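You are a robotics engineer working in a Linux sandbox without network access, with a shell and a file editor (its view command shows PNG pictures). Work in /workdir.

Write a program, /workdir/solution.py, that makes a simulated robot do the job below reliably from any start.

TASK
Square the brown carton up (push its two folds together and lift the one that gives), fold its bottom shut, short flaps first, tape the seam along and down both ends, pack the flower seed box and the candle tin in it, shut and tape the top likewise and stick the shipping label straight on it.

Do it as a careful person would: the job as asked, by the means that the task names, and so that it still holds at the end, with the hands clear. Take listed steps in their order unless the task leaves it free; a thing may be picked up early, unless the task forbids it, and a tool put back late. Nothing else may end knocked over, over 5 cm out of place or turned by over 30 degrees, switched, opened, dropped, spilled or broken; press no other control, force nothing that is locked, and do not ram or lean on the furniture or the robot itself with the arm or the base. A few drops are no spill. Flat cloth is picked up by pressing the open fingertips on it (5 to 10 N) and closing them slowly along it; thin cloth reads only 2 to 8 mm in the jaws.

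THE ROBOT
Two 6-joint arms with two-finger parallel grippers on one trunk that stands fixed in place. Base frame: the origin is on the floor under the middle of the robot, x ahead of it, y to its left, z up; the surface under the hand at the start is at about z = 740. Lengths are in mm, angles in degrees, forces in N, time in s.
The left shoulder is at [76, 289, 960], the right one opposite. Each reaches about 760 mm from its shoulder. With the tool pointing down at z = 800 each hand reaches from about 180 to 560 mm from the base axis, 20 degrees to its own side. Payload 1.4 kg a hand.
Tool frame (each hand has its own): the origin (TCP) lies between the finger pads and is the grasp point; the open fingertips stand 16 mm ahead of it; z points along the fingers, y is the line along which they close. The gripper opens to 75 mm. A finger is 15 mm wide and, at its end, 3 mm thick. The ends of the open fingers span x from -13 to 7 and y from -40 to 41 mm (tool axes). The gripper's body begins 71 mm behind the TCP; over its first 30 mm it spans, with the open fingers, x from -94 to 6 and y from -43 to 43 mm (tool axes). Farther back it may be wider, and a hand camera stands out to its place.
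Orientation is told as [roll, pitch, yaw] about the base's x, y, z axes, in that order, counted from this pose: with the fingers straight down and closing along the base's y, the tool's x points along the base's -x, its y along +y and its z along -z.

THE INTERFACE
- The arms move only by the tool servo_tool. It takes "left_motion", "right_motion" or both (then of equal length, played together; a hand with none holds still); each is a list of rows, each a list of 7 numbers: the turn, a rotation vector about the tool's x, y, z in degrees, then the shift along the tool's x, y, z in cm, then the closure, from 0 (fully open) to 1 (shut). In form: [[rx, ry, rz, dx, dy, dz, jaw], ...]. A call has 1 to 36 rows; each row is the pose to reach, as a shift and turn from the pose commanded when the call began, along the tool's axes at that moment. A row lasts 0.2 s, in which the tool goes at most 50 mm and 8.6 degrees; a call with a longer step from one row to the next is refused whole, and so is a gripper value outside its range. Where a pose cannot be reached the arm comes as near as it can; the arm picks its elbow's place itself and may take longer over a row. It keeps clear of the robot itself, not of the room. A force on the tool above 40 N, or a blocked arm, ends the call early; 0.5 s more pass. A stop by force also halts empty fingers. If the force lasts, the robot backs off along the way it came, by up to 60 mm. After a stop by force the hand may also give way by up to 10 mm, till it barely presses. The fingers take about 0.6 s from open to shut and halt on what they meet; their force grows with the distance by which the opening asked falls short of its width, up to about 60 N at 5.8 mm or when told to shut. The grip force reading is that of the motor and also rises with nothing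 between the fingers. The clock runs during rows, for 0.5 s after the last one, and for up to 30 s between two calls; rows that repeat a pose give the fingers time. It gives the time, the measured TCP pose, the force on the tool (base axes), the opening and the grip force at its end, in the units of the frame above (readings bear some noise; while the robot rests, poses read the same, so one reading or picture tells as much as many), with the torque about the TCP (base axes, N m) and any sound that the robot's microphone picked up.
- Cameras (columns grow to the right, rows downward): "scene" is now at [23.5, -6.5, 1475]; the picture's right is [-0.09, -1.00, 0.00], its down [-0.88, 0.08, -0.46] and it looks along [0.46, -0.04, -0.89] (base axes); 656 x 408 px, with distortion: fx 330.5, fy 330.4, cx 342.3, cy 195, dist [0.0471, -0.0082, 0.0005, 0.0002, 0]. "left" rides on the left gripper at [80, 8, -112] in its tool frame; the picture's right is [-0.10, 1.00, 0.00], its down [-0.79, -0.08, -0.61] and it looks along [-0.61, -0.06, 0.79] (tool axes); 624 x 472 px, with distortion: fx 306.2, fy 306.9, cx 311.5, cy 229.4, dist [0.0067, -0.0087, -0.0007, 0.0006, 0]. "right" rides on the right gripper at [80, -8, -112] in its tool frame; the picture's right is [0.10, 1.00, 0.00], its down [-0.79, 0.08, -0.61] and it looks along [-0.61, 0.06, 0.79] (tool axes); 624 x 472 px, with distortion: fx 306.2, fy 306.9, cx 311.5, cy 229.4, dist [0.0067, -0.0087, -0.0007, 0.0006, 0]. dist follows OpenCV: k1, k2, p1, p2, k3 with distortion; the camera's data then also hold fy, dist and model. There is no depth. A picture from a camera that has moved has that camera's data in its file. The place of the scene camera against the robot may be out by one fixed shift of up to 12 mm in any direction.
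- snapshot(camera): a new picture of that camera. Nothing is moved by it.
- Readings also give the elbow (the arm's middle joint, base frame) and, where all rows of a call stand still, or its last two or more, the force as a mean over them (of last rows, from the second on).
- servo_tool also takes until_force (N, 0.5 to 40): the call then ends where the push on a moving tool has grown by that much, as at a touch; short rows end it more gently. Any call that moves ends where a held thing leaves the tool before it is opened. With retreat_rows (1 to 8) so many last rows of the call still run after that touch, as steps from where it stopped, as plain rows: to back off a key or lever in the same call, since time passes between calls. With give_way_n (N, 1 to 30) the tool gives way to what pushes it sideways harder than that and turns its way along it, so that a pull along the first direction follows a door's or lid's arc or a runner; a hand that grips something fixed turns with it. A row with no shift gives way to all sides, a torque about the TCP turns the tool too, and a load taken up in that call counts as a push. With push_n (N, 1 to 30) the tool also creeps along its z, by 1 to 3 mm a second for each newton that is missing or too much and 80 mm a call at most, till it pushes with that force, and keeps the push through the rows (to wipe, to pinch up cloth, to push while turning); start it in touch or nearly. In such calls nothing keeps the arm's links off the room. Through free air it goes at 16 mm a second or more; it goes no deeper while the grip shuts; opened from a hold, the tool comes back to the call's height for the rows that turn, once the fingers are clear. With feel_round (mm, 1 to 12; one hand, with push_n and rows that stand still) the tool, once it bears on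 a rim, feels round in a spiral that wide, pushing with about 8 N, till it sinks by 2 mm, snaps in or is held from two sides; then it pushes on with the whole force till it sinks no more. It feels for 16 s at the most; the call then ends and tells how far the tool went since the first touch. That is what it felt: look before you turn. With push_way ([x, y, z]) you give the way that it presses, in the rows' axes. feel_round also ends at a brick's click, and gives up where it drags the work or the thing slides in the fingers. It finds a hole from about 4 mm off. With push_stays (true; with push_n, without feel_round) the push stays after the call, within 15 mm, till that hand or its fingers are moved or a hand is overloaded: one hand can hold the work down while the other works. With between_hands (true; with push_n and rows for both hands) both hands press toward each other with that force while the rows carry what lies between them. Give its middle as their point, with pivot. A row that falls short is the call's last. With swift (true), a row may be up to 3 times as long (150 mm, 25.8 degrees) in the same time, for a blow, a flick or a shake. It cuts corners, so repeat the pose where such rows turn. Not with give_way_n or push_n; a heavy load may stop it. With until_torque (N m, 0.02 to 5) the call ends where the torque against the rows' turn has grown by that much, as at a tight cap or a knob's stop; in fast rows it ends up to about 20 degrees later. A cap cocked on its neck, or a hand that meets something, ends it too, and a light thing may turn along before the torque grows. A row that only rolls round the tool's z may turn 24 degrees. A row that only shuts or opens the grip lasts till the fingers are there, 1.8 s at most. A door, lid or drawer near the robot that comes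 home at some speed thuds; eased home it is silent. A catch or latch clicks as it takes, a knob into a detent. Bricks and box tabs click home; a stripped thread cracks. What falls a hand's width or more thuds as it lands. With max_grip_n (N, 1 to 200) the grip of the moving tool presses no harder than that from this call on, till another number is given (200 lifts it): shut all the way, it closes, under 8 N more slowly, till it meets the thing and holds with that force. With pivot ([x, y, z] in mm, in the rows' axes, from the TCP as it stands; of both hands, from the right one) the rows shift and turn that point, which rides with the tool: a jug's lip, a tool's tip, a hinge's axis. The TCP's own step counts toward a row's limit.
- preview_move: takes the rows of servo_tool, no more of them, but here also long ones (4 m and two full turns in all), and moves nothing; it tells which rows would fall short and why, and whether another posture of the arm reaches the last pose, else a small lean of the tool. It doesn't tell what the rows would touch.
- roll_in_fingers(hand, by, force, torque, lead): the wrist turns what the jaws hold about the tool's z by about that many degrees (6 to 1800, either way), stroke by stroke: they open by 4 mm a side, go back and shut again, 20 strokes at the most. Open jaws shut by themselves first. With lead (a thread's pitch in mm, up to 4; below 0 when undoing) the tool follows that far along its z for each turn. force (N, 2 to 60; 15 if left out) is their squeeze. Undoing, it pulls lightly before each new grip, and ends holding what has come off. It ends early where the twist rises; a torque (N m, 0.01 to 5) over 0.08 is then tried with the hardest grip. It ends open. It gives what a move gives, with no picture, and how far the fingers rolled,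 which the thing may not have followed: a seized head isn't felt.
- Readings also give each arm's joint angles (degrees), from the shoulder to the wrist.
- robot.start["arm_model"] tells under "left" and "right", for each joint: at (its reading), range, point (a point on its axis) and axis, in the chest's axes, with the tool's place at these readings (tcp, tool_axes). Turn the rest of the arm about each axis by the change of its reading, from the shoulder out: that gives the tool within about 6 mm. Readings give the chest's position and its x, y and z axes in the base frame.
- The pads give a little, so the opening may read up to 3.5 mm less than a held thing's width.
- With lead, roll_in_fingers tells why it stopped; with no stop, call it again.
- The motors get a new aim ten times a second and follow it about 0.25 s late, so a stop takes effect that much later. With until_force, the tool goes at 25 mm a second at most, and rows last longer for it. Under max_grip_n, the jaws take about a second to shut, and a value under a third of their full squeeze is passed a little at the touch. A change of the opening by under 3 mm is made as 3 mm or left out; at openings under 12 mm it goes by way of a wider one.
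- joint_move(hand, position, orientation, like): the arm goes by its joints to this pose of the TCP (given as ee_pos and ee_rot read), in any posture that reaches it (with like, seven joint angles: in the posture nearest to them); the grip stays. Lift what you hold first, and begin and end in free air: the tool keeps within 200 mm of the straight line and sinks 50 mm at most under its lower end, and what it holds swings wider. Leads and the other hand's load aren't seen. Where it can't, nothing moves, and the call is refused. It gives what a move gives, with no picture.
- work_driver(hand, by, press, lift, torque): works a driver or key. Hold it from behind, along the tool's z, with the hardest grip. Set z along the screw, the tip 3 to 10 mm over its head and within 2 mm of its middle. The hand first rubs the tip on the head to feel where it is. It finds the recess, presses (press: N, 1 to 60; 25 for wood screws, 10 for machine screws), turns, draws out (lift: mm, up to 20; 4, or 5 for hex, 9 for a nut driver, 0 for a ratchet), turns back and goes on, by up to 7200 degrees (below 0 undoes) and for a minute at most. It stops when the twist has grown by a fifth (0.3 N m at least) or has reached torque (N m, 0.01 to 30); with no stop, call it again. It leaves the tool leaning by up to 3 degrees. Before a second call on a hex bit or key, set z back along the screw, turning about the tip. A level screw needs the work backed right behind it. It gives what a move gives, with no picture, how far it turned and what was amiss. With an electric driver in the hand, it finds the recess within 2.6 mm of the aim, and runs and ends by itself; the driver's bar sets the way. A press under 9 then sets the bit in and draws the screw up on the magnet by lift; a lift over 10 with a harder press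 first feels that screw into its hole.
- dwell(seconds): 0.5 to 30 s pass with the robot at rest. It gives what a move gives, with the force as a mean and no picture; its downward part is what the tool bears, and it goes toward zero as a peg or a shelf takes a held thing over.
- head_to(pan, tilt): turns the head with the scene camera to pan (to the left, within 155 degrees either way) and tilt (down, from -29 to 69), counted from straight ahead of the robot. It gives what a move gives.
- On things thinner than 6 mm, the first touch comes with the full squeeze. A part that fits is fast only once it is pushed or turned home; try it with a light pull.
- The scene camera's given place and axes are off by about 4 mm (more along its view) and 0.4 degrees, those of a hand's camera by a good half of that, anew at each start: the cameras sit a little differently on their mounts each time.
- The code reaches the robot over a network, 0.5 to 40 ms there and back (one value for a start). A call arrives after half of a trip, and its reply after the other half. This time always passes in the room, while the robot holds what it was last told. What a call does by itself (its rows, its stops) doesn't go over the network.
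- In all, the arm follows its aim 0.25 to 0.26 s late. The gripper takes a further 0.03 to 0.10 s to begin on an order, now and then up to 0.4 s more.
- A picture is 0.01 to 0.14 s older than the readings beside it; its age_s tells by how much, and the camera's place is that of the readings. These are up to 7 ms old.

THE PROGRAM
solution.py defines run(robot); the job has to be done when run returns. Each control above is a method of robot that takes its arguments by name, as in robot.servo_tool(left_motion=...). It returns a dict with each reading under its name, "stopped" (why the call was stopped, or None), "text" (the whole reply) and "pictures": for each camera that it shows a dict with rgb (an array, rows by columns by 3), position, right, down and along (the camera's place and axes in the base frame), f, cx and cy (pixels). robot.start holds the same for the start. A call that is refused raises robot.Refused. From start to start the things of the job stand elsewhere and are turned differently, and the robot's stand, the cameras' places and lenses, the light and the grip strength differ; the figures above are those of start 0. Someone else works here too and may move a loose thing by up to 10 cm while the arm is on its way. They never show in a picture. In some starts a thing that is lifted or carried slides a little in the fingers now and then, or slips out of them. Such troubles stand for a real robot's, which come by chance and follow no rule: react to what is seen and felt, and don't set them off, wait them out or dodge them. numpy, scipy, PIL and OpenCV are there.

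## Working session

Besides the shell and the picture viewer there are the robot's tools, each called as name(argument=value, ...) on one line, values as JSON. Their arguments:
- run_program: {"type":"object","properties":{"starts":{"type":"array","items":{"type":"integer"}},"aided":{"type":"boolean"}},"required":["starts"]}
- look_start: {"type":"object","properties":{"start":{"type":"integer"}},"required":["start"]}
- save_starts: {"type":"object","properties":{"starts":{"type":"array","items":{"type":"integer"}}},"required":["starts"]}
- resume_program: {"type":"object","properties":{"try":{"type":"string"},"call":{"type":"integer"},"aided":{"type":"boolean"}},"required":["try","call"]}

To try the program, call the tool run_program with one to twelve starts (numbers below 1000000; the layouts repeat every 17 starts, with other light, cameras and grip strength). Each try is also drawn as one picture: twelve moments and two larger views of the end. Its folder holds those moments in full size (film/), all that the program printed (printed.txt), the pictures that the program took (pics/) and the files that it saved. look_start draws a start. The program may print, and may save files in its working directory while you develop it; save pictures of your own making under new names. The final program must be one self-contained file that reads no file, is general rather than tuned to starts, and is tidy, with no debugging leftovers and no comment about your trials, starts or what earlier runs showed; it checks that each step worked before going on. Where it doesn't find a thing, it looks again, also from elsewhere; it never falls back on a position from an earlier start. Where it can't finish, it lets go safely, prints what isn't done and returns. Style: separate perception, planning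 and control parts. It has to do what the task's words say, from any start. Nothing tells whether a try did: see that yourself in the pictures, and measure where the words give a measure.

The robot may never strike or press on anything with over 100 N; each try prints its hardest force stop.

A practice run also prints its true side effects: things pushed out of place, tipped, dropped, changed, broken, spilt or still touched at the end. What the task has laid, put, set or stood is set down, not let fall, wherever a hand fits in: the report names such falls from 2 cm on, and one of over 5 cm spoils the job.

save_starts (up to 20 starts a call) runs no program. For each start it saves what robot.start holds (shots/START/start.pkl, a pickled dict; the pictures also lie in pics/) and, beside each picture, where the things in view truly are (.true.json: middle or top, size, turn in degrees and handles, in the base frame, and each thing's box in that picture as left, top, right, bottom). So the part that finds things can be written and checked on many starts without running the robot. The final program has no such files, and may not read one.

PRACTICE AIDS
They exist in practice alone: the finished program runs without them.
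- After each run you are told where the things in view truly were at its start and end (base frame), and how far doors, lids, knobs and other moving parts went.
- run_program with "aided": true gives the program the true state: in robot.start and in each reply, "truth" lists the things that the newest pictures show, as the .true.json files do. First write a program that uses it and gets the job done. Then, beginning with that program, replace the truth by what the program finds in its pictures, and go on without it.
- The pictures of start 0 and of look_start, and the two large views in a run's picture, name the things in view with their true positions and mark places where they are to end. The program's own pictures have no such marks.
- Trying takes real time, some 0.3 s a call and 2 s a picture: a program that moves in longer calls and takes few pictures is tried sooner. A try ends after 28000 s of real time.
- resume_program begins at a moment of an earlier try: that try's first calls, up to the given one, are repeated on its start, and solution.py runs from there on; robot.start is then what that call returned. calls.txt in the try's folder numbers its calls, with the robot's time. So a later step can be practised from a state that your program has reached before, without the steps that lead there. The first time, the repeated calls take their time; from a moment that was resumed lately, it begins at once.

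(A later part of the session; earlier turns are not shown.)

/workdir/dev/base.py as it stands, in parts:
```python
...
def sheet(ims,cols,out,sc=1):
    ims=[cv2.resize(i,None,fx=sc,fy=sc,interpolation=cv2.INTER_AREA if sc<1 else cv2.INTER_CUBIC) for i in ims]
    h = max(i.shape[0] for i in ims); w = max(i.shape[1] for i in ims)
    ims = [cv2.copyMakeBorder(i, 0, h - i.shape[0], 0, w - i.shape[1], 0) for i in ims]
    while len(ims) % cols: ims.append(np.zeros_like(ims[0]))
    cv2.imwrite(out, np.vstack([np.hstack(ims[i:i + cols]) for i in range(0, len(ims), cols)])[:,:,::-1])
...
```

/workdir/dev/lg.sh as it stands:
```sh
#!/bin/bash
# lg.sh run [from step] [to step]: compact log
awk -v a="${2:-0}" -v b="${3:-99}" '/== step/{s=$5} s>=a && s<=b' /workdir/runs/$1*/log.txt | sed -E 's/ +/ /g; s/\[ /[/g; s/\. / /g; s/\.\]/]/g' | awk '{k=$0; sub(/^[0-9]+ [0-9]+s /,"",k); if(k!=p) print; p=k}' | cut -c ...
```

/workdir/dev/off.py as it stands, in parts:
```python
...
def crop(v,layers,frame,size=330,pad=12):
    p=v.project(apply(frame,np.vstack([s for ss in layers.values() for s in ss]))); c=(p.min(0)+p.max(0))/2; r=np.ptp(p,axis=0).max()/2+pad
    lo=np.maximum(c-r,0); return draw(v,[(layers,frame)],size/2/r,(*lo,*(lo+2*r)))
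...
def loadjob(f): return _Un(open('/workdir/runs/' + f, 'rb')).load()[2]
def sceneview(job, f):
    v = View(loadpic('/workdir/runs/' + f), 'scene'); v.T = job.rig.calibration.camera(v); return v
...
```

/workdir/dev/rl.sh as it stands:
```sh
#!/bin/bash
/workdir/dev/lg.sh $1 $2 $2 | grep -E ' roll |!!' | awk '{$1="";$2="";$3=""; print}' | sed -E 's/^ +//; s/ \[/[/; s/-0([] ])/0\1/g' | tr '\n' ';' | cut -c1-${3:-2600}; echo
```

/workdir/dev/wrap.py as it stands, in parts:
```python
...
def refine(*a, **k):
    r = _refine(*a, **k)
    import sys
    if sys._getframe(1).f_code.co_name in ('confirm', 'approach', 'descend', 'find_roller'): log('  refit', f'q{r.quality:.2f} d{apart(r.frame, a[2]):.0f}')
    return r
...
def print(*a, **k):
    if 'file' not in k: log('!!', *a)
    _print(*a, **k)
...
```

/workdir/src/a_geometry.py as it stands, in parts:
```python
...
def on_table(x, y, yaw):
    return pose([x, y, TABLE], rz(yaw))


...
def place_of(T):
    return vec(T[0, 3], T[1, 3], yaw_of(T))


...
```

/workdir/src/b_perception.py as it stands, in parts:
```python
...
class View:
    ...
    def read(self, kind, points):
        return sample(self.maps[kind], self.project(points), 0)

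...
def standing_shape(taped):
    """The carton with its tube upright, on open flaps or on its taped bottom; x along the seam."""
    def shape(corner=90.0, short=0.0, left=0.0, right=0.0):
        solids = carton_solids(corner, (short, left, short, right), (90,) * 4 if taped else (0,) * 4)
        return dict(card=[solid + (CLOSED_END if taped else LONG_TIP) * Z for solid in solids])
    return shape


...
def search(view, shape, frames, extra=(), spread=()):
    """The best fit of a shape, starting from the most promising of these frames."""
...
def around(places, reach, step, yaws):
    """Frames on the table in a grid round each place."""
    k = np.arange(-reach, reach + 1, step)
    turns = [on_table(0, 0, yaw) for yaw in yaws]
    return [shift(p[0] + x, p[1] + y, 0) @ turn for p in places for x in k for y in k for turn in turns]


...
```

run_program(starts=[17,21,18], aided=true)

```text
start 17: the program ran to its end; ended at 512 s after 349 calls; force stops 0; side effects: none; picture: runs/071_start17/film.png
truly, at the start (base frame, mm): brown carton middle [381.0, -168.0, 742.0], turned -89.0 degrees; flower seed box middle [248.0, -14.0, 760.0], turned 103.0 degrees; brown carton inside top [337.0, -169.0, 818.0], turned -89.0 degrees; candle tin middle [320.0, 88.0, 761.0], turned -126.0 degrees; shipping label middle [522.0, 143.0, 815.0], turned -114.0 degrees; brown carton left bottom flap middle [296.0, -135.0, 748.0], turned to 0.0 degrees (shut 90.0, open 0.0); brown carton front bottom flap middle [292.0, -170.0, 742.0], turned to 0.0 degrees (shut 90.0, open 0.0); brown carton left wall middle [381.0, -133.0, 748.0], turned to 2.0 degrees (shut 90.0, open 0.0); brown carton left top flap middle [466.0, -132.0, 748.0], turned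 to 0.0 degrees (shut 90.0, open 0.0); brown carton back bottom flap middle [295.0, -320.0, 751.0], turned to 0.0 degrees (shut 90.0, open 0.0); brown carton front top flap middle [470.0, -167.0, 742.0], turned to 0.0 degrees (shut 90.0, open 0.0); brown carton back wall middle [384.0, -318.0, 751.0], turned to 178.0 degrees (shut 90.0, open 0.0); brown carton back top flap middle [473.0, -317.0, 751.0], turned to 0.0 degrees (shut 90.0, open 0.0); label feeder middle [546.0, 132.0, 777.0], turned -114.0 degrees; spare tape roll middle [335.0, 405.0, 764.0], turned -90.0 degrees; green tape gun middle [359.0, -524.0, 769.0], turned 16.0 degrees
truly, at the end (base frame, mm): brown carton middle [321.0, -120.0, 866.0], turned -88.0 degrees; flower seed box middle [362.0, 210.0, 760.0], turned -179.0 degrees; brown carton inside top [398.0, -117.0, 911.0], turned -88.0 degrees; candle tin middle [282.0, 290.0, 761.0], turned 109.0 degrees; shipping label middle [522.0, 143.0, 815.0], turned -114.0 degrees; spare tape roll middle [335.0, 405.0, 764.0], turned -90.0 degrees; green tape gun middle [359.0, -524.0, 769.0], turned 16.0 degrees; brown carton left bottom flap middle [393.0, -1.0, 951.0], turned to -0.0 degrees (shut 90.0, open 0.0); spare tape roll middle [415.0, -705.0, 764.0], turned -90.0 degrees; brown carton left wall middle [393.0, -1.0, 866.0], turned to 93.4 degrees (shut 90.0, open 0.0); brown carton right bottom flap middle [400.0, -202.0, 944.0], turned to 35.2 degrees (shut 90.0, open 0.0); brown carton right wall middle [403.0, -224.0, 866.0], turned to 93.4 degrees (shut 90.0, open 0.0); spare printer roll middle [555.0, 375.0, 780.0], turned -90.0 degrees; brown carton left top flap middle [394.0, -2.0, 782.0], turned to 2.7 degrees (shut 90.0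, open 0.0); brown carton right top flap middle [402.0, -225.0, 782.0], turned to -1.4 degrees (shut 90.0, open 0.0); brown carton front bottom flap middle [316.0, -120.0, 955.0], turned to -7.7 degrees (shut 90.0, open 0.0)
truly, parts that move: brown carton left bottom flap turns from 90 (shut) to 0 (open) degrees: 0 at the start, 0 to 0 on the way, -0 at the end; brown carton front bottom flap turns from 90 (shut) to 0 (open) degrees: 0 at the start, -30.9 to 0.4 on the way, -7.7 at the end; brown carton left wall turns from 90 (shut) to 0 (open) degrees: 2 at the start, 2 to 135 on the way, 93.4 at the end; brown carton left top flap turns from 90 (shut) to 0 (open) degrees: 0 at the start, 0 to 8.3 on the way, 2.7 at the end; brown carton back bottom flap turns from 90 (shut) to 0 (open) degrees: 0 at the start, -13.5 to 6.8 on the way, -1.1 at the end; brown carton front top flap turns from 90 (shut) to 0 (open) degrees: 0 at the start, -4.9 to 13.9 on the way, -0.5 at the end; brown carton back wall turns from 90 (shut) to 0 (open) degrees: 178 at the start, 45 to 178 on the way, 86.6 at the end; brown carton back top flap turns from 90 (shut) to 0 (open) degrees: 0 at the start, -1.9 to 1.9 on the way, 0.6 at the end
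[0:0] [1:6] [2:51] [3:51] [4:80] [5:121] [6:147] [7:192] [8:241] trouble: the right hand is held up by something
[9:274] trouble: the flap is not between the fingers
trouble: the carton is not to be seen
trouble: the carton is not to be seen
trouble: the carton is not to be seen
trouble: the carton is not to be seen
not done: fold the bottom shut

start 21: the program ran to its end; ended at 562 s after 443 calls; force stops 0; side effects: none; picture: runs/071_start21/film.png
truly, at the start (base frame, mm): brown carton middle [399.0, -160.0, 742.0], turned -95.0 degrees; flower seed box middle [315.0, 69.0, 760.0], turned 167.0 degrees; brown carton inside top [355.0, -156.0, 818.0], turned -95.0 degrees; candle tin middle [388.0, 216.0, 761.0], turned 12.0 degrees; shipping label middle [567.0, 91.0, 815.0], turned -122.0 degrees; brown carton back bottom flap middle [297.0, -301.0, 751.0], turned to 0.0 degrees (shut 90.0, open 0.0); brown carton front bottom flap middle [311.0, -152.0, 742.0], turned to 0.0 degrees (shut 90.0, open 0.0); brown carton left bottom flap middle [318.0, -117.0, 748.0], turned to 0.0 degrees (shut 90.0, open 0.0); brown carton back wall middle [385.0, -310.0, 751.0], turned to 178.0 degrees (shut 90.0, open 0.0); brown carton left wall middle [402.0, -125.0, 748.0], turned to 2.0 degrees (shut 90.0, open 0.0); brown carton back top flap middle [473.0, -318.0, 751.0], turned to 0.0 degrees (shut 90.0, open 0.0); brown carton front top flap middle [488.0, -169.0, 742.0], turned to 0.0 degrees (shut 90.0, open 0.0); brown carton left top flap middle [487.0, -133.0, 748.0], turned to 0.0 degrees (shut 90.0, open 0.0); spare tape roll middle [385.0, 355.0, 764.0], turned -90.0 degrees; label feeder middle [589.0, 77.0, 777.0], turned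 -122.0 degrees; green tape gun middle [468.0, -521.0, 769.0], turned 5.0 degrees
truly, at the end (base frame, mm): brown carton middle [321.0, -126.0, 866.0], turned -90.0 degrees; flower seed box middle [280.0, 240.0, 760.0], turned 40.0 degrees; brown carton inside top [398.0, -127.0, 911.0], turned -90.0 degrees; candle tin middle [388.0, 216.0, 761.0], turned 12.0 degrees; shipping label middle [567.0, 91.0, 815.0], turned -122.0 degrees; spare tape roll middle [385.0, 355.0, 764.0], turned -90.0 degrees; green tape gun middle [468.0, -521.0, 769.0], turned 5.0 degrees; brown carton right bottom flap middle [397.0, -200.0, 916.0], turned to 86.1 degrees (shut 90.0, open 0.0); brown carton left wall middle [398.0, -15.0, 866.0], turned to 90.1 degrees (shut 90.0, open 0.0); brown carton left bottom flap middle [398.0, -53.0, 915.0], turned to 87.9 degrees (shut 90.0, open 0.0); brown carton front bottom flap middle [322.0, -126.0, 955.0], turned to 1.5 degrees (shut 90.0, open 0.0); spare tape roll middle [465.0, -755.0, 764.0], turned -90.0 degrees; brown carton left top flap middle [398.0, -16.0, 782.0], turned to 1.2 degrees (shut 90.0, open 0.0); spare printer roll middle [605.0, 325.0, 780.0], turned -90.0 degrees
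truly, parts that move: brown carton back bottom flap turns from 90 (shut) to 0 (open) degrees: 0 at the start, -13.8 to 5.9 on the way, -0.5 at the end; brown carton front bottom flap turns from 90 (shut) to 0 (open) degrees: 0 at the start, -0.1 to 1.5 on the way, 1.5 at the end; brown carton left bottom flap turns from 90 (shut) to 0 (open) degrees: 0 at the start, 0 to 144.7 on the way, 87.9 at the end; brown carton back wall turns from 90 (shut) to 0 (open) degrees: 178 at the start, 45 to 178 on the way, 89.9 at the end; brown carton left wall turns from 90 (shut) to 0 (open) degrees: 2 at the start, 2 to 135 on the way, 90.1 at the end; brown carton back top flap turns from 90 (shut) to 0 (open) degrees: 0 at the start, -2.1 to 1.1 on the way, 1.1 at the end; brown carton front top flap turns from 90 (shut) to 0 (open) degrees: 0 at the start, 0 to 4.3 on the way, 0.8 at the end; brown carton left top flap turns from 90 (shut) to 0 (open) degrees: 0 at the start, 0 to 5.1 on the way, 1.2 at the end
[0:0] [1:6] [2:51] [3:51] [4:92] [5:92] [6:144] [7:192] [8:239] [9:263] trouble: the flap is not between the fingers
trouble: the flap is not between the fingers
trouble: the flap is not between the fingers
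trouble: the flap is not between the fingers
trouble: the flap is not between the fingers
not done: fold the bottom shut

start 18: the program ran to its end; ended at 1589 s after 1529 calls; force stops 0; side effects: none; picture: runs/071_start18/film.png
truly, at the start (base frame, mm): brown carton middle [474.0, -265.0, 742.0], turned -75.0 degrees; flower seed box middle [502.0, -58.0, 760.0], turned -146.0 degrees; brown carton inside top [431.0, -277.0, 818.0], turned -75.0 degrees; candle tin middle [560.0, 66.0, 761.0], turned 85.0 degrees; shipping label middle [673.0, 47.0, 815.0], turned -116.0 degrees; brown carton left bottom flap middle [383.0, -254.0, 748.0], turned to 0.0 degrees (shut 90.0, open 0.0); brown carton front bottom flap middle [389.0, -289.0, 742.0], turned to 0.0 degrees (shut 90.0, open 0.0); brown carton left wall middle [465.0, -231.0, 748.0], turned to 2.0 degrees (shut 90.0, open 0.0); brown carton back bottom flap middle [428.0, -433.0, 751.0], turned to 0.0 degrees (shut 90.0, open 0.0); brown carton back wall middle [514.0, -410.0, 751.0], turned to 178.0 degrees (shut 90.0, open 0.0); brown carton left top flap middle [547.0, -209.0, 748.0], turned to 0.0 degrees (shut 90.0, open 0.0); spare tape roll middle [485.0, 255.0, 764.0], turned -90.0 degrees; brown carton front top flap middle [560.0, -242.0, 742.0], turned to 0.0 degrees (shut 90.0, open 0.0); brown carton back top flap middle [600.0, -386.0, 751.0], turned to 0.0 degrees (shut 90.0, open 0.0); green tape gun middle [519.0, -593.0, 769.0], turned 9.0 degrees
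truly, at the end (base frame, mm): brown carton middle [452.0, -190.0, 792.0], turned -174.0 degrees; shipping label middle [445.0, -84.0, 845.0], turned -84.0 degrees; spare tape roll middle [485.0, 255.0, 764.0], turned -90.0 degrees; green tape gun middle [519.0, -592.0, 769.0], turned 11.0 degrees
truly, parts that move: brown carton left bottom flap turns from 90 (shut) to 0 (open) degrees: 0 at the start, 0 to 143.1 on the way, 89.7 at the end; brown carton front bottom flap turns from 90 (shut) to 0 (open) degrees: 0 at the start, -0.7 to 90.3 on the way, 90 at the end; brown carton left wall turns from 90 (shut) to 0 (open) degrees: 2 at the start, 2 to 135 on the way, 88.8 at the end; brown carton back bottom flap turns from 90 (shut) to 0 (open) degrees: 0 at the start, -12.7 to 90.3 on the way, 90 at the end; brown carton back wall turns from 90 (shut) to 0 (open) degrees: 178 at the start, 45 to 178 on the way, 91.2 at the end; brown carton left top flap turns from 90 (shut) to 0 (open) degrees: 0 at the start, 0 to 145.4 on the way, 90 at the end; brown carton front top flap turns from 90 (shut) to 0 (open) degrees: 0 at the start, 0 to 90.3 on the way, 90.2 at the end; brown carton back top flap turns from 90 (shut) to 0 (open) degrees: 0 at the start, -1.2 to 90.3 on the way, 90.3 at the end
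[0:0] [1:6] [2:52] [3:52] [4:95] [5:132] [6:156] [7:201] [8:406] [9:426] [10:598] [11:766] [12:832] [13:872] [14:916] trouble: the right hand is held up by something
[15:1262] [16:1424] end [1529, 1588.9]
```

View /workdir/runs/071_start18/film.png

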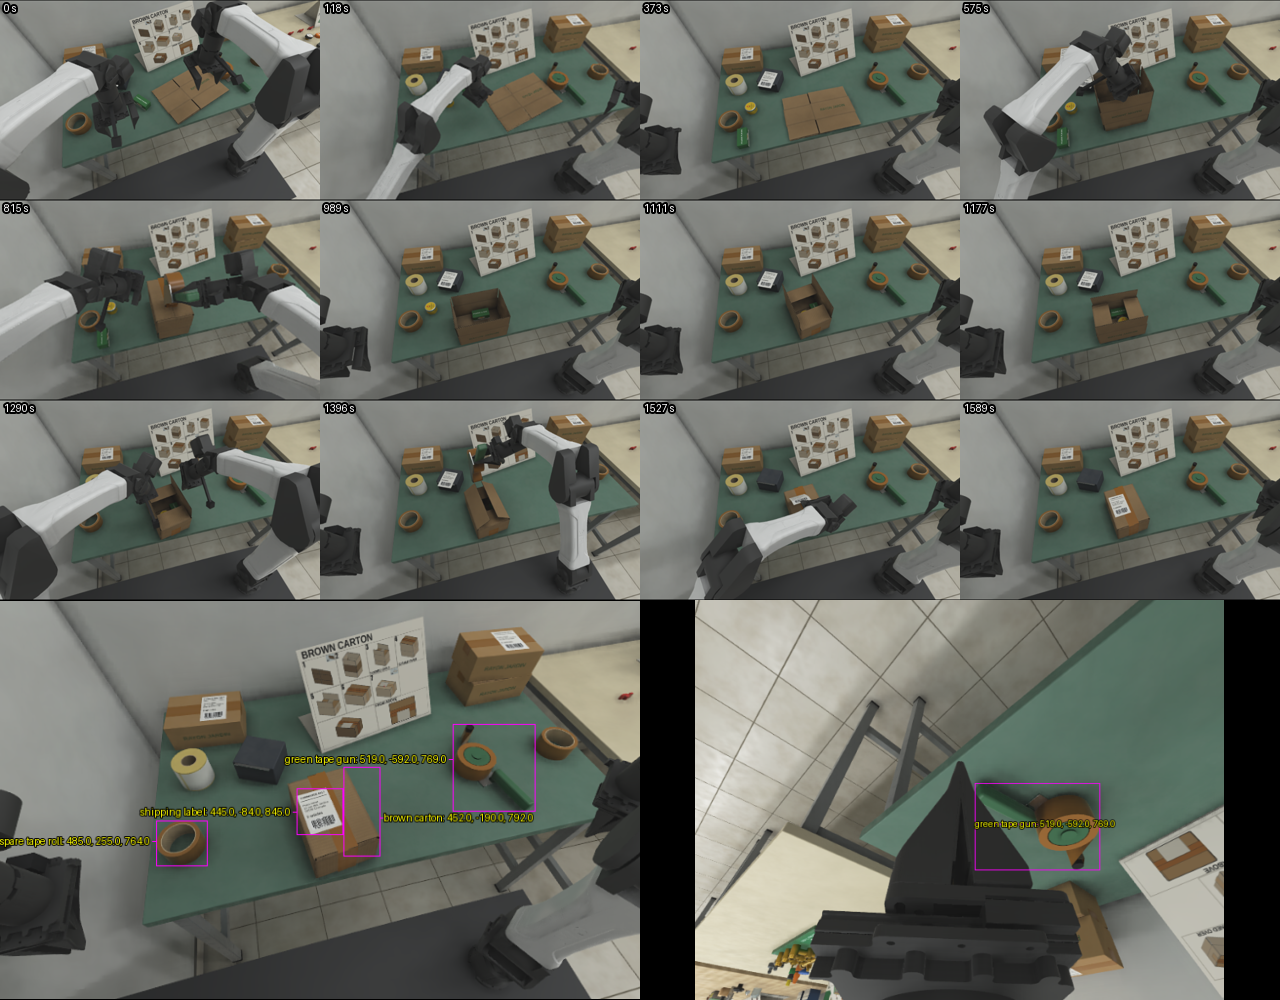

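```bash
cd /workdir; grep -h -E "TOUCH|extended" runs/071_*/log.txt | sed -E 's/ +/ /g' | cut -c1-190; dev/lg.sh 071_start17 8 9 | head -24;  dev/lg.sh 071_start21 8 9 | grep -E 'grip|!!|insist' | head
```

```text
51 71s extended [-0.5 0.1 -0.4] slllllrrrrr L [-0.9 -0. -0.4 0.6 -2.1 -1.7] [-2. -0.1 -8.4] -0.4 R [-0.5 -0.8 0.4 2.1 -2.3 4.9] [-1.1 0.3 -3.9] -1.8 0.98
192 259s extended [ 0.6 -0.6 -0.8] slllllrrrrr L [-1.1 0.4 -0. -0.4 -2.1 -1.8] [-2. 0.6 -6.4] 0.6 R [-0.8 -0.1 0.5 1.4 -2.2 4.6] [-1.1 -0.3 -2.7] 0.9 0.981
205 288s play TOUCH 3.7 6.7
52 69s extended [ 0.3 -0.3 -0. ] slllllrrrrr L [-0.6 0.3 0.4 2.4 -0.5 2. ] [-1.9 1. -6.2] -2.8 R [-0.1 0.1 1.4 -3.7 0.1 -1.9] [-2.8 -0.9 -4.1] -1.6 0.983
201 263s extended [-2.8 -1. -0.8] slllllrrrrr L [-0.3 0.3 0.2 2.7 -0.2 2.3] [-2.3 1.1 -6. ] -1.7 R [-0.4 0. 0.6 -2.7 0.1 -2.5] [-2.2 -1. -3.8] 0.3 0.98
218 299s play TOUCH 7.2 7.7
297 389s play TOUCH 5.8 7.5
370 479s play TOUCH 3.0 7.5
51 70s extended [-1.5 -0.3 -0.8] slllllrrrrr L [-0.6 0.1 -0.3 1.8 -1.4 -6.6] [-1.6 0.8 -7.6] -2.0 R [-0.2 -0.3 0.4 -0. -1.4 1.7] [-2.3 -0.4 -5. ] -1.9 0.984
192 243s extended [-1.4 -0.6 -0.1] slllllrrrrr L [-0.8 0.5 -0.9 1.9 -1.5 -6.7] [-1.9 1. -7.3] -1.6 R [-0.6 -0.5 -0.1 0.7 -1.4 1.2] [-2. -0.5 -5.2] -0.5 0.983
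203 268s play TOUCH 2.4 5.7
241 337s == step 8 stand it bottom up
241 337s find carton [402.6 -98.8 14.5] [93] q0.74
241 337s observe lying
248 349s pic LT=2 w=92 c[400, -99, 742] y-75 t0
248 349s refit q0.74 d1
252 356s grip right 3.2
261 371s pic w=78 c[352, -88, 866] y-88 t90
261 371s find carton [482.5 -78.2 -0.2] [78] q0.46
261 371s observe lying
267 382s settle ('right', '336,-78,902', 'lag', '-17,-12,-61', '67,10,136,-27,157,-50')
267 382s !! trouble: the right hand is held up by something
274 391s pic FB=-13 FT=2 LT=3 RB=35 w=92 c[268, 35, 866] y-104 t90
274 391s find carton [347.4 22.9 75.1] [90 7 -19 6] q0.51
274 391s observe inverted
274 391s == step 9 fold the bottom shut
274 391s find carton [348.6 23.4 -104.9] [90 7 8 -19] q0.50
277 403s pic FB=-13 FT=2 LT=3 RB=35 w=92 c[268, 35, 866] y-104 t90
277 403s refit q0.49 d3
281 408s grip right 0.0
281 408s !! trouble: the flap is not between the fingers
288 418s pic FB=-13 LT=3 RB=35 w=84 c[294, 74, 866] y-106 t90
288 418s find carton [367.1 49.6 72 ] [84 7 -17 2] q0.53
297 430s pic FB=-13 LT=3 RB=35 w=84 c[294, 74, 866] y-106 t90
297 430s refit q0.52 d1
254 338s grip right 3.6
274 373s grip right 3.1
318 408s insist 6 [-0 -5 -4] [1 5 -4]
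336 418s insist 6 [-1 2 -2] [-2 -3 2]
352 427s insist 6 [1 3 -5] [2 -4 -7]
371 470s grip right 0.2
371 470s !! trouble: the flap is not between the fingers
385 491s grip right 0.0
385 491s !! trouble: the flap is not between the fingers
401 512s grip right 0.0
```

```bash
cd /workdir; ls runs/071_start17/pics | grep png | tr '\n' ' ' | cut -c1-1500; echo; cat dev/show.py; cat >> dev/off.py <<'E'
def picat(run, call):
    """file of the last picture taken up to that call"""
    n = sum(1 for l in open(f'/workdir/runs/{run}/calls.txt') if l.split()[0].isdigit() and int(l.split()[0]) <= call and 'snapshot' in l)
    fs = sorted(glob.glob(f'/workdir/runs/{run}/pics/*.png'), key=lambda f: int(os.path.basename(f).split('_')[0]))
    total = sum('snapshot' in l for l in open(f'/workdir/runs/{run}/calls.txt'))
    return fs[len(fs) - 1 - (total - n)][len('/workdir/runs/'):]
E
cat > tmp/t.py <<'E'
exec(open('dev/off.py').read())
j=loadjob('071_start17/state8.pkl'); f=picat('071_start17',261); print(f); v=sceneview(j,f)
ims=[]
sh=standing_shape(False)
s=search(v,sh,around([j.places.bottom_across[:3,3]],132,12,range(-90,90,6)),(90,0,0,0),(3,10,10,10)); print(place_of(s.frame),s.extra,s.quality,place_of(j.places.bottom_across)); ims.append(crop(v,sh(*s.extra),s.frame,420,40))
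s=refine(v,sh,on_table(425,-100,-88),(80,0,0,0),(3,10,10,10)); print(place_of(s.frame),s.extra,s.quality); ims.append(crop(v,sh(*s.extra),s.frame,420,40))
j=loadjob('071_start21/state9.pkl'); v=sceneview(j,picat('071_start21',371)); ims.append(crop(v,sh(90,88,0,0),on_table(398,-126,-90),420,40))
sheet(ims,'tmp/a.png',3)
E
grep -n "def sheet" -A3 dev/base.py; python3 tmp/t.py;  dev/lg.sh 071_start21 9 9 | sed -n 12,30p
```

```text
000_left.png 000_right.png 000_scene.png 007_scene.png 012_left.png 016_left.png 022_left.png 027_left.png 031_left.png 039_right.png 044_right.png 048_right.png 054_right.png 059_right.png 062_scene.png 066_left.png 069_left.png 096_scene.png 105_left.png 111_left.png 141_scene.png 155_scene.png 169_scene.png 173_left.png 178_left.png 182_left.png 186_left.png 191_left.png 197_right.png 202_right.png 206_right.png 211_right.png 215_right.png 218_scene.png 228_scene.png 270_scene.png 277_scene.png 291_scene.png 305_scene.png 308_scene.png 319_scene.png 328_scene.png 341_scene.png 343_scene.png 345_scene.png 347_scene.png 349_scene.png 351_scene.png 353_scene.png 355_scene.png 357_scene.png 359_scene.png 361_scene.png 363_scene.png 365_scene.png 367_scene.png 369_scene.png 371_scene.png 373_scene.png 375_scene.png 377_scene.png 379_scene.png 

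#!/usr/bin/env python3
"""show.py out cols scale files... ; hand pictures are turned upright; file:x0,y0,x1,y1 crops"""
import sys, cv2, numpy as np, os
out, cols, sc = sys.argv[1], int(sys.argv[2]), float(sys.argv[3])
ims = []
for f in sys.argv[4:]:
    crop = None
    if ':' in f:
        f, c = f.split(':'); crop = list(map(int, c.split(',')))
    im = cv2.imread(f)
    if ('_left' in f or '_right' in f) and not os.environ.get('RAW'): im = im[::-1, ::-1].copy()
    if crop: im = im[crop[1]:crop[3], crop[0]:crop[2]]
    im = cv2.resize(im, None, fx=sc, fy=sc, interpolation=cv2.INTER_CUBIC if sc > 1 else cv2.INTER_AREA)
    cv2.putText(im, os.path.basename(f)[:-4], (3, 14), 0, 0.5, (0, 255, 255), 1)
    ims.append(im)
h = max(i.shape[0] for i in ims); w = max(i.shape[1] for i in ims)
ims = [cv2.copyMakeBorder(i, 0, h - i.shape[0], 0, w - i.shape[1], 0) for i in ims]
while len(ims) % cols: ims.append(np.zeros_like(ims[0]))
cv2.imwrite(out, np.vstack([np.hstack(ims[i:i + cols]) for i in range(0, len(ims), cols)]))
7:def sheet(ims,cols,out,sc=1):
8-    ims=[cv2.resize(i,None,fx=sc,fy=sc,interpolation=cv2.INTER_AREA if sc<1 else cv2.INTER_CUBIC) for i in ims]
9-    h = max(i.shape[0] for i in ims); w = max(i.shape[1] for i in ims)
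10-    ims = [cv2.copyMakeBorder(i, 0, h - i.shape[0], 0, w - i.shape[1], 0) for i in ims]
071_start17/pics/291_scene.png
[459.1 -83.7  15.3] [ 79.3  40.3  20.6 -16.4] 0.39025060606136824 [ 400. -125.  -90.]
[431.4 -99.5 -87.2] [79.2  1.8  3.1 -2.9] 0.5342178912268347
352 427s insist 6 [1 3 -5] [2 -4 -7]
362 457s pic LB=88 RB=86 w=90 c[321, -126, 866] y-90 t90
362 457s find carton [423.1 -125.9 17.3] [82 87 16 13] q0.52
367 465s pic LB=88 RB=86 w=90 c[321, -126, 866] y-90 t90
367 465s refit q0.53 d3
371 470s grip right 0.2
371 470s !! trouble: the flap is not between the fingers
378 478s pic LB=88 RB=86 w=90 c[321, -126, 866] y-90 t90
378 478s find carton [423.5 -122.6 14.3] [83 87 17 5] q0.50
381 486s pic LB=88 RB=86 w=90 c[321, -126, 866] y-90 t90
381 486s refit q0.50 d4
385 491s grip right 0.0
385 491s !! trouble: the flap is not between the fingers
392 499s pic LB=88 RB=86 w=90 c[321, -126, 866] y-90 t90
392 499s find carton [422.9 -125.9 17.2] [82 88 13 11] q0.52
397 506s pic LB=88 RB=86 w=90 c[321, -126, 866] y-90 t90
397 506s refit q0.52 d2
401 512s grip right 0.0
401 512s !! trouble: the flap is not between the fingersTraceback (most recent call last):
  File "/workdir/tmp/t.py", line 8, in <module>
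    sheet(ims,'tmp/a.png',3)
    ~~~~~^^^^^^^^^^^^^^^^^^^
  File "<string>", line 7, in sheet
TypeError: unsupported operand type(s) for %: 'int' and 'str'
```

```bash
cd /workdir; sed -i "s#sheet(ims,'tmp/a.png',3)#p=v.project(vec(398,-126,866)).astype(int); ims.append(cv2.resize(np.dstack([np.uint8(127+127*v.maps['card'])]*3)[p[1]-120:p[1]+120,p[0]-120:p[0]+120],(420,420))); sheet(ims,4,'tmp/a.png',0.8)#" tmp/t.py; python3 tmp/t.py
```

```text
071_start17/pics/291_scene.png
[459.1 -83.7  15.3] [ 79.3  40.3  20.6 -16.4] 0.39025060606136824 [ 400. -125.  -90.]
[431.4 -99.5 -87.2] [79.2  1.8  3.1 -2.9] 0.5342178912268347
```

View /workdir/tmp/a.png

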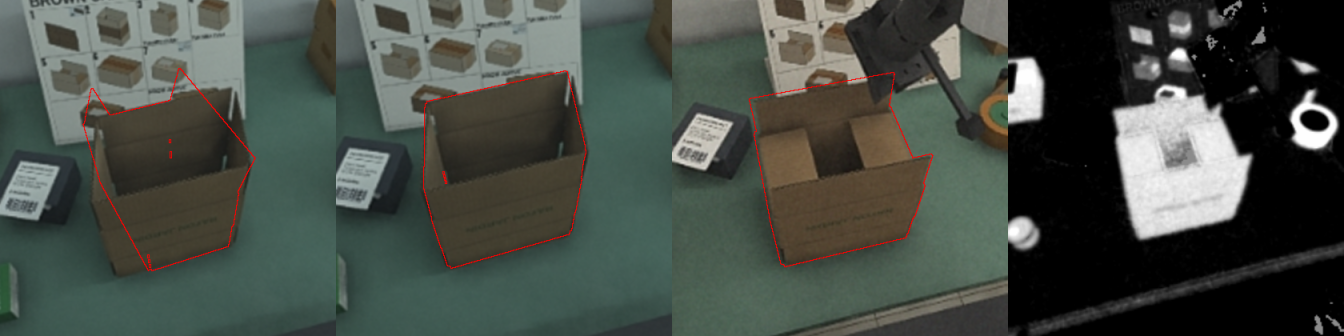

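```bash
cd /workdir; ls runs/071_start17/film; sed -n 249,262p runs/071_start17/calls.txt | tr '\n' ';'; echo; dev/lg.sh 071_start18 7 7 | grep -v find | cut -c1-120; dev/lg.sh 071_start18 14 14 | grep -v insist| cut -c1-120
```

```text
00_0s.png
01_43s.png
02_113s.png
03_168s.png
04_248s.png
05_371s.png
06_430s.png
07_462s.png
08_475s.png
09_487s.png
10_499s.png
11_512s.png
249 349.4 s preview_move;250 351.0 s servo_tool;251 351.0 s preview_move;252 355.5 s servo_tool;253 355.5 s preview_move;254 360.9 s servo_tool;255 360.9 s preview_move;256 362.5 s servo_tool;257 362.5 s preview_move;258 363.8 s servo_tool;259 364.6 s preview_move;260 371.1 s servo_tool;261 371.1 s snapshot;262 374.6 s preview_move;
201 263s == step 7 square the carton up
201 263s observe flat
214 296s pic w=2 c[448, -122, 742] y-90 t0
214 296s refit q0.81 d2
218 299s play TOUCH 7.2 7.7
254 348s pic c[452, -49, 742] y-92 t0
254 348s observe flat
267 360s pic w=2 c[452, -49, 742] y-92 t0
267 360s refit q0.81 d5
280 373s pic w=2 c[449, -115, 742] y-90 t0
280 373s observe flat
293 385s pic w=2 c[449, -115, 742] y-90 t0
293 385s refit q0.81 d3
297 389s play TOUCH 5.8 7.5
333 438s pic w=2 c[446, 26, 742] y-94 t0
333 438s observe flat
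342 449s pic w=2 c[446, 26, 742] y-94 t0
342 449s refit q0.78 d11
355 463s pic w=2 c[447, -117, 742] y-89 t0
355 463s observe flat
366 476s pic w=2 c[447, -117, 742] y-89 t0
366 476s refit q0.81 d3
370 479s play TOUCH 3.0 7.5
406 527s pic w=93 c[448, -133, 742] y-89 t0
406 527s observe lying
916 1034s == step 14 fold the top shut
916 1034s find carton [391.6 -76.2 -89.7] [92 5 7 4] q0.58
923 1047s pic FB=90 LB=90 RB=90 w=88 c[467, -73, 792] y-90 t90
923 1047s refit q0.53 d0
980 1082s pic LT=85 RT=79 w=88 c[467, -72, 792] y-90 t90
980 1082s find carton [391.9 -77.2 90.5] [91 88 -2 7] q0.68
983 1092s pic FB=90 LT=85 w=88 c[467, -72, 792] y-90 t90
983 1092s refit q0.67 d3
987 1098s grip right 3.2
996 1111s pic RT=79 w=88 c[456, -195, 792] y-171 t90
996 1111s find carton [439.1 -121.9 8 ] [93 87 -3 5] q0.70
1003 1122s pic BB=90 FB=90 LB=90 LT=85 RT=79 w=88 c[456, -195, 792] y-171 t90
1003 1122s refit q0.66 d1
1044 1149s pic FT=10 RT=79 c[455, -197, 792] y-170 t90
1044 1149s find carton [439.1 -130.5 5.3] [95 39 -15 24] q0.65
1049 1157s pic BB=90 FB=90 FT=10 LB=90 LT=85 RT=79 w=89 c[455, -197, 792] y-170 t90
1053 1162s grip right 3.2
1062 1177s pic LT=85 RT=79 w=89 c[475, -69, 792] y-90 t90
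1062 1177s find carton [399.5 -73.1 90.3] [90 15 -3 15] q0.69
1069 1185s pic FB=90 FT=10 LT=85 RT=79 w=89 c[475, -69, 792] y-90 t90
1069 1185s refit q0.66 d1
1141 1249s pic LT=85 RT=85 w=89 c[472, -68, 792] y-90 t90
1141 1249s find carton [396.1 -73.2 90.7] [91 89 -4 14] q0.69
1150 1260s pic FB=90 FT=8 LT=85 RT=85 w=89 c[472, -68, 792] y-90 t90
1150 1260s refit q0.69 d3
1154 1265s grip right 3.2
1163 1279s pic FT=8 RT=85 c[455, -194, 792] y-170 t90
1163 1279s find carton [438 -121.4 8.4] [93 84 -3 11] q0.68
1170 1290s pic BB=90 FB=90 FT=8 LB=90 LT=85 RT=85 w=89 c[455, -194, 792] y-170 t90
1170 1290s refit q0.64 d1
1174 1292s settle ('left', '411,-43,917', 'lag', '0,0,0', '48,28,86,35,110,53') ('right', '435,-204,917', 'lag', '-7,-4,
1174 1292s !! trouble: the right hand is held up by something
1187 1304s pic FT=10 c[462, -190, 792] y-169 t90
1187 1304s find carton [443.1 -118.3 10 ] [93 81 -4 14] q0.68
1194 1315s pic BB=90 FB=90 FT=10 LB=90 LT=85 RT=85 w=89 c[462, -190, 792] y-169 t90
1194 1315s refit q0.63 d1
1262 1360s pic BT=50 FT=52 c[452, -190, 792] y-174 t90
1262 1360s find carton [439.6 -115.6 5.3] [93 86 53 55] q0.76
```

```bash
cd /workdir; dev/lg.sh 071_start18 14 14 | grep -E "insist|settle"| cut -c1-200; dev/lg.sh 071_start18 9 13 | grep -vE "roll |insist|observe" | cut -c1-110; dev/lg.sh 071_start18 15 16 | grep -vE "roll |insist|observe" | cut -c1-110;  dev/rl.sh 071_start18 15
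```

```text
971 1073s insist 17 [1 3 -6] [2 -2 -7]
1019 1129s insist 5 [2 -6 -3] [1 6 -6]
1027 1133s insist 6 [3 -7 -6] [1 7 -7]
1035 1137s insist 24 [2 -9 -4] [1 7 -7]
1123 1214s insist 7 [0 1 -5] [-1 -1 -4]
1131 1219s insist 12 [1 2 -8] [1 -2 -8]
1174 1292s settle ('left', '411,-43,917', 'lag', '0,0,0', '48,28,86,35,110,53') ('right', '435,-204,917', 'lag', '-7,-4,-12', '9,9,111,26,79,9')
1212 1323s insist 9 [2 -6 -3] [1 6 -0]
1220 1327s insist 11 [3 -7 -6] [0 3 1]
1244 1339s insist 5 [-0 1 -5] [1 -0 -6]
426 562s == step 9 fold the bottom shut
426 562s find carton [459 -106.6 93.7] [88 8 2 9] q0.65
435 575s pic w=91 c[379, -105, 866] y-88 t90
435 575s refit q0.63 d1
439 580s grip left 3.2
448 590s pic w=88 c[323, -115, 866] y-89 t90
448 590s find carton [402.7 -118.7 -88.2] [87 6 9 3] q0.65
455 601s pic w=88 c[323, -115, 866] y-89 t90
455 601s refit q0.60 d2
515 658s pic LB=87 RB=88 w=87 c[323, -114, 866] y-90 t90
515 658s find carton [401.4 -119 -88.6] [87 88 8 -1] q0.74
524 670s pic LB=87 RB=88 w=87 c[323, -114, 866] y-90 t90
524 670s refit q0.69 d4
528 675s grip right 3.2
537 689s pic RB=88 w=88 c[435, -48, 866] y-180 t90
537 689s find carton [431.1 -127.7 -0.5] [91 87 -2 5] q0.68
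544 700s pic LB=87 RB=88 w=88 c[435, -48, 866] y-180 t90
544 700s refit q0.65 d1
598 739s pic BB=51 FB=49 RB=88 w=88 c[434, -48, 866] y-180 t90
598 739s find carton [431.5 -125.6 -0.7] [90 85 54 55] q0.74
598 739s == step 10 tape the bottom
598 739s find carton [431.4 -125.3 -0.9] [90 85 54 56] q0.74
598 739s find tape gun [513.8 -587.3 10 ] [] q0.66
603 746s refit q0.69 d9
603 746s approach right tape gun [515 -596.1 10 ]
608 748s refit q0.64 d4
616 754s grip right 22.0
632 774s pic BB=51 FB=49 LB=88 RB=88 w=88 c[434, -48, 866] y-180 t90
632 774s refit q0.51 d22
632 774s roller off [-5.6 -3.2 -5 ]
633 774s pic BB=51 FB=49 LB=88 RB=88 w=88 c[434, -48, 866] y-180 t90
633 774s refit q0.73 d1
766 872s pic BB=90 RB=90 w=88 c[435, -50, 866] y-179 t90
766 872s find carton [433.7 -127.4 0 ] [90 88 90 90] q0.82
766 872s tape length 67
766 872s == step 11 turn the carton over
766 872s find carton [433.4 -127.3 -0 ] [90 89 91 91] q0.82
779 886s pic BB=90 FB=90 LB=90 RB=90 w=88 c[435, -50, 866] y-179 t90
779 886s refit q0.83 d3
808 910s pic w=88 c[472, -47, 854] y-89 t92
808 910s find carton [473.7 -126.2 -1.5] [] q0.68
817 923s pic BB=90 FB=90 LB=90 w=88 c[472, -47, 854] y-89 t92
817 923s refit q0.75 d5
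821 929s grip right 3.6
832 945s pic LB=90 w=88 c[468, -73, 792] y-90 t90
832 945s find carton [392 -76.2 -89.6] [91 4 7 3] q0.67
832 945s == step 12 pack the flower seed box
832 945s find carton [391.7 -76.3 -89.5] [91 5 7 4] q0.67
832 945s find flower seed box [383 192.5 1 ] [] q0.66 true [384 200 1]
832 945s best_grip left flower seed box 15.3
837 953s refit q0.69 d9
837 953s approach left flower seed box [379.5 199.4 0.5]
842 955s refit q0.66 d4
848 962s grip left 41.2
857 973s pic FB=90 LB=90 RB=90 w=88 c[468, -73, 792] y-90 t90
857 973s refit q0.61 d1
872 989s pic LB=90 w=88 c[467, -73, 792] y-90 t90
872 989s find carton [391.9 -76.3 90.3] [92 5 5 7] q0.57
872 989s == step 13 pack the candle tin
872 989s find carton [391.7 -76 -89.5] [91 4 7 2] q0.57
872 989s find candle tin [535.4 150.4 2.8] [] q0.78 true [539 157 -4]
872 989s best_grip left candle tin 15.3
879 998s refit q0.77 d20
879 998s approach left candle tin [537.6 157.6 2.8]
884 1000s refit q0.73 d10
890 1006s grip left 54.4
901 1018s pic FB=90 LB=90 RB=90 w=88 c[467, -73, 792] y-90 t90
901 1018s refit q0.52 d1
916 1034s pic LB=90 w=88 c[467, -73, 792] y-90 t90
916 1034s find carton [391.7 -76.3 90.4] [92 5 5 7] q0.58
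1262 1360s == step 15 tape the top
1262 1360s find carton [439.5 -115.4 5.5] [93 86 52 53] q0.76
1262 1360s find tape gun [512.7 -586.5 10.7] [] q0.67
1267 1367s refit q0.69 d9
1267 1367s approach right tape gun [514.8 -595.5 10.8]
1272 1370s refit q0.65 d4
1280 1375s grip right 22.0
1296 1396s pic BT=50 FB=90 FT=52 LB=90 LT=88 RT=88 w=89 c[452, -190, 792] y-174 t90
1296 1396s refit q0.49 d16
1296 1396s roller off [-4.7 -7.6 -3.2]
1297 1396s pic BT=50 FB=90 FT=52 LB=90 LT=88 RT=88 w=89 c[452, -190, 792] y-174 t90
1297 1396s refit q0.74 d1
1397 1459s HEARD snap, rip
1424 1492s pic c[452, -190, 792] y-174 t90
1424 1492s find carton [440.6 -115.5 5.4] [93 87 90 91] q0.83
1424 1492s tape length 67
1424 1492s == step 16 stick the label on
1424 1492s find carton [440.6 -115.3 5.4] [93 88 89 93] q0.83
1424 1492s find shipping label [665.6 41.5 -25.4] [] q0.84 true [673 47 -116]
1429 1502s refit q0.83 d12
1429 1502s approach left shipping label [667.7 49 -27.7]
1441 1510s grip left 0.4
1446 1519s pic BB=90 BT=90 FT=90 LT=90 RT=90 w=89 c[452, -190, 792] y-174 t90
1446 1519s find carton [440.7 -115.9 5.3] [93 88 91 92] q0.83
1455 1527s pic BB=90 BT=90 FT=90 LT=90 w=89
1470 1541s SHORT left hand would fall short: row 19 (row 19: the arm would meet the other arm; short by 7.0 mm
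1529 1589s pic c[452, -190, 792] y-174 t90
1529 1589s find carton [441.1 -115.3 5.3] [93 88 91 92] q0.57
1529 1589s !! end [1529, 1588.9]
122 -52[135 -1 -49];125 -52[126 2 -48];125 -42[126 1 -43];125 -32[124 -1 -37];125 -22[124 -1 -22] r;125 -12[124 0 -16] r;127 -10[129 0 -8];127 16[129 0 15];102 16[101 -1 13] r;102 9[105 2 13];102 9[106 -1 11];90 9[88 1 11] r;78 9[76 1 11];66 9[63 0 11] r;56 9[56 -1 11] r;44 9[39 0 11];32 9[26 0 11] r;20 9[11 0 10] r;8 9[2 1 10];-4 9[-10 0 10] r;-16 9[-22 0 9] r;-28 9[-34 0 9];-40 9[-44 1 9] r;-52 9[-56 -1 9] r;-64 9[-69 -1 9];-76 9[-81 0 8] r;-88 9[-93 -1 8] r;-100 9[-105 1 8];-102 16[-103 1 19];-133 16[-132 -2 21];-133 -14[-136 0 -14];-120 -14[-125 1 -18];-123 -14[-122 -1 -10] r;-123 -24[-122 0 -22] r;-123 -34[-122 0 -30];-123 -44[-123 0 -41] r;-123 -54[-123 0 -51] sr;-140 -49[-137 -2 -43];
```

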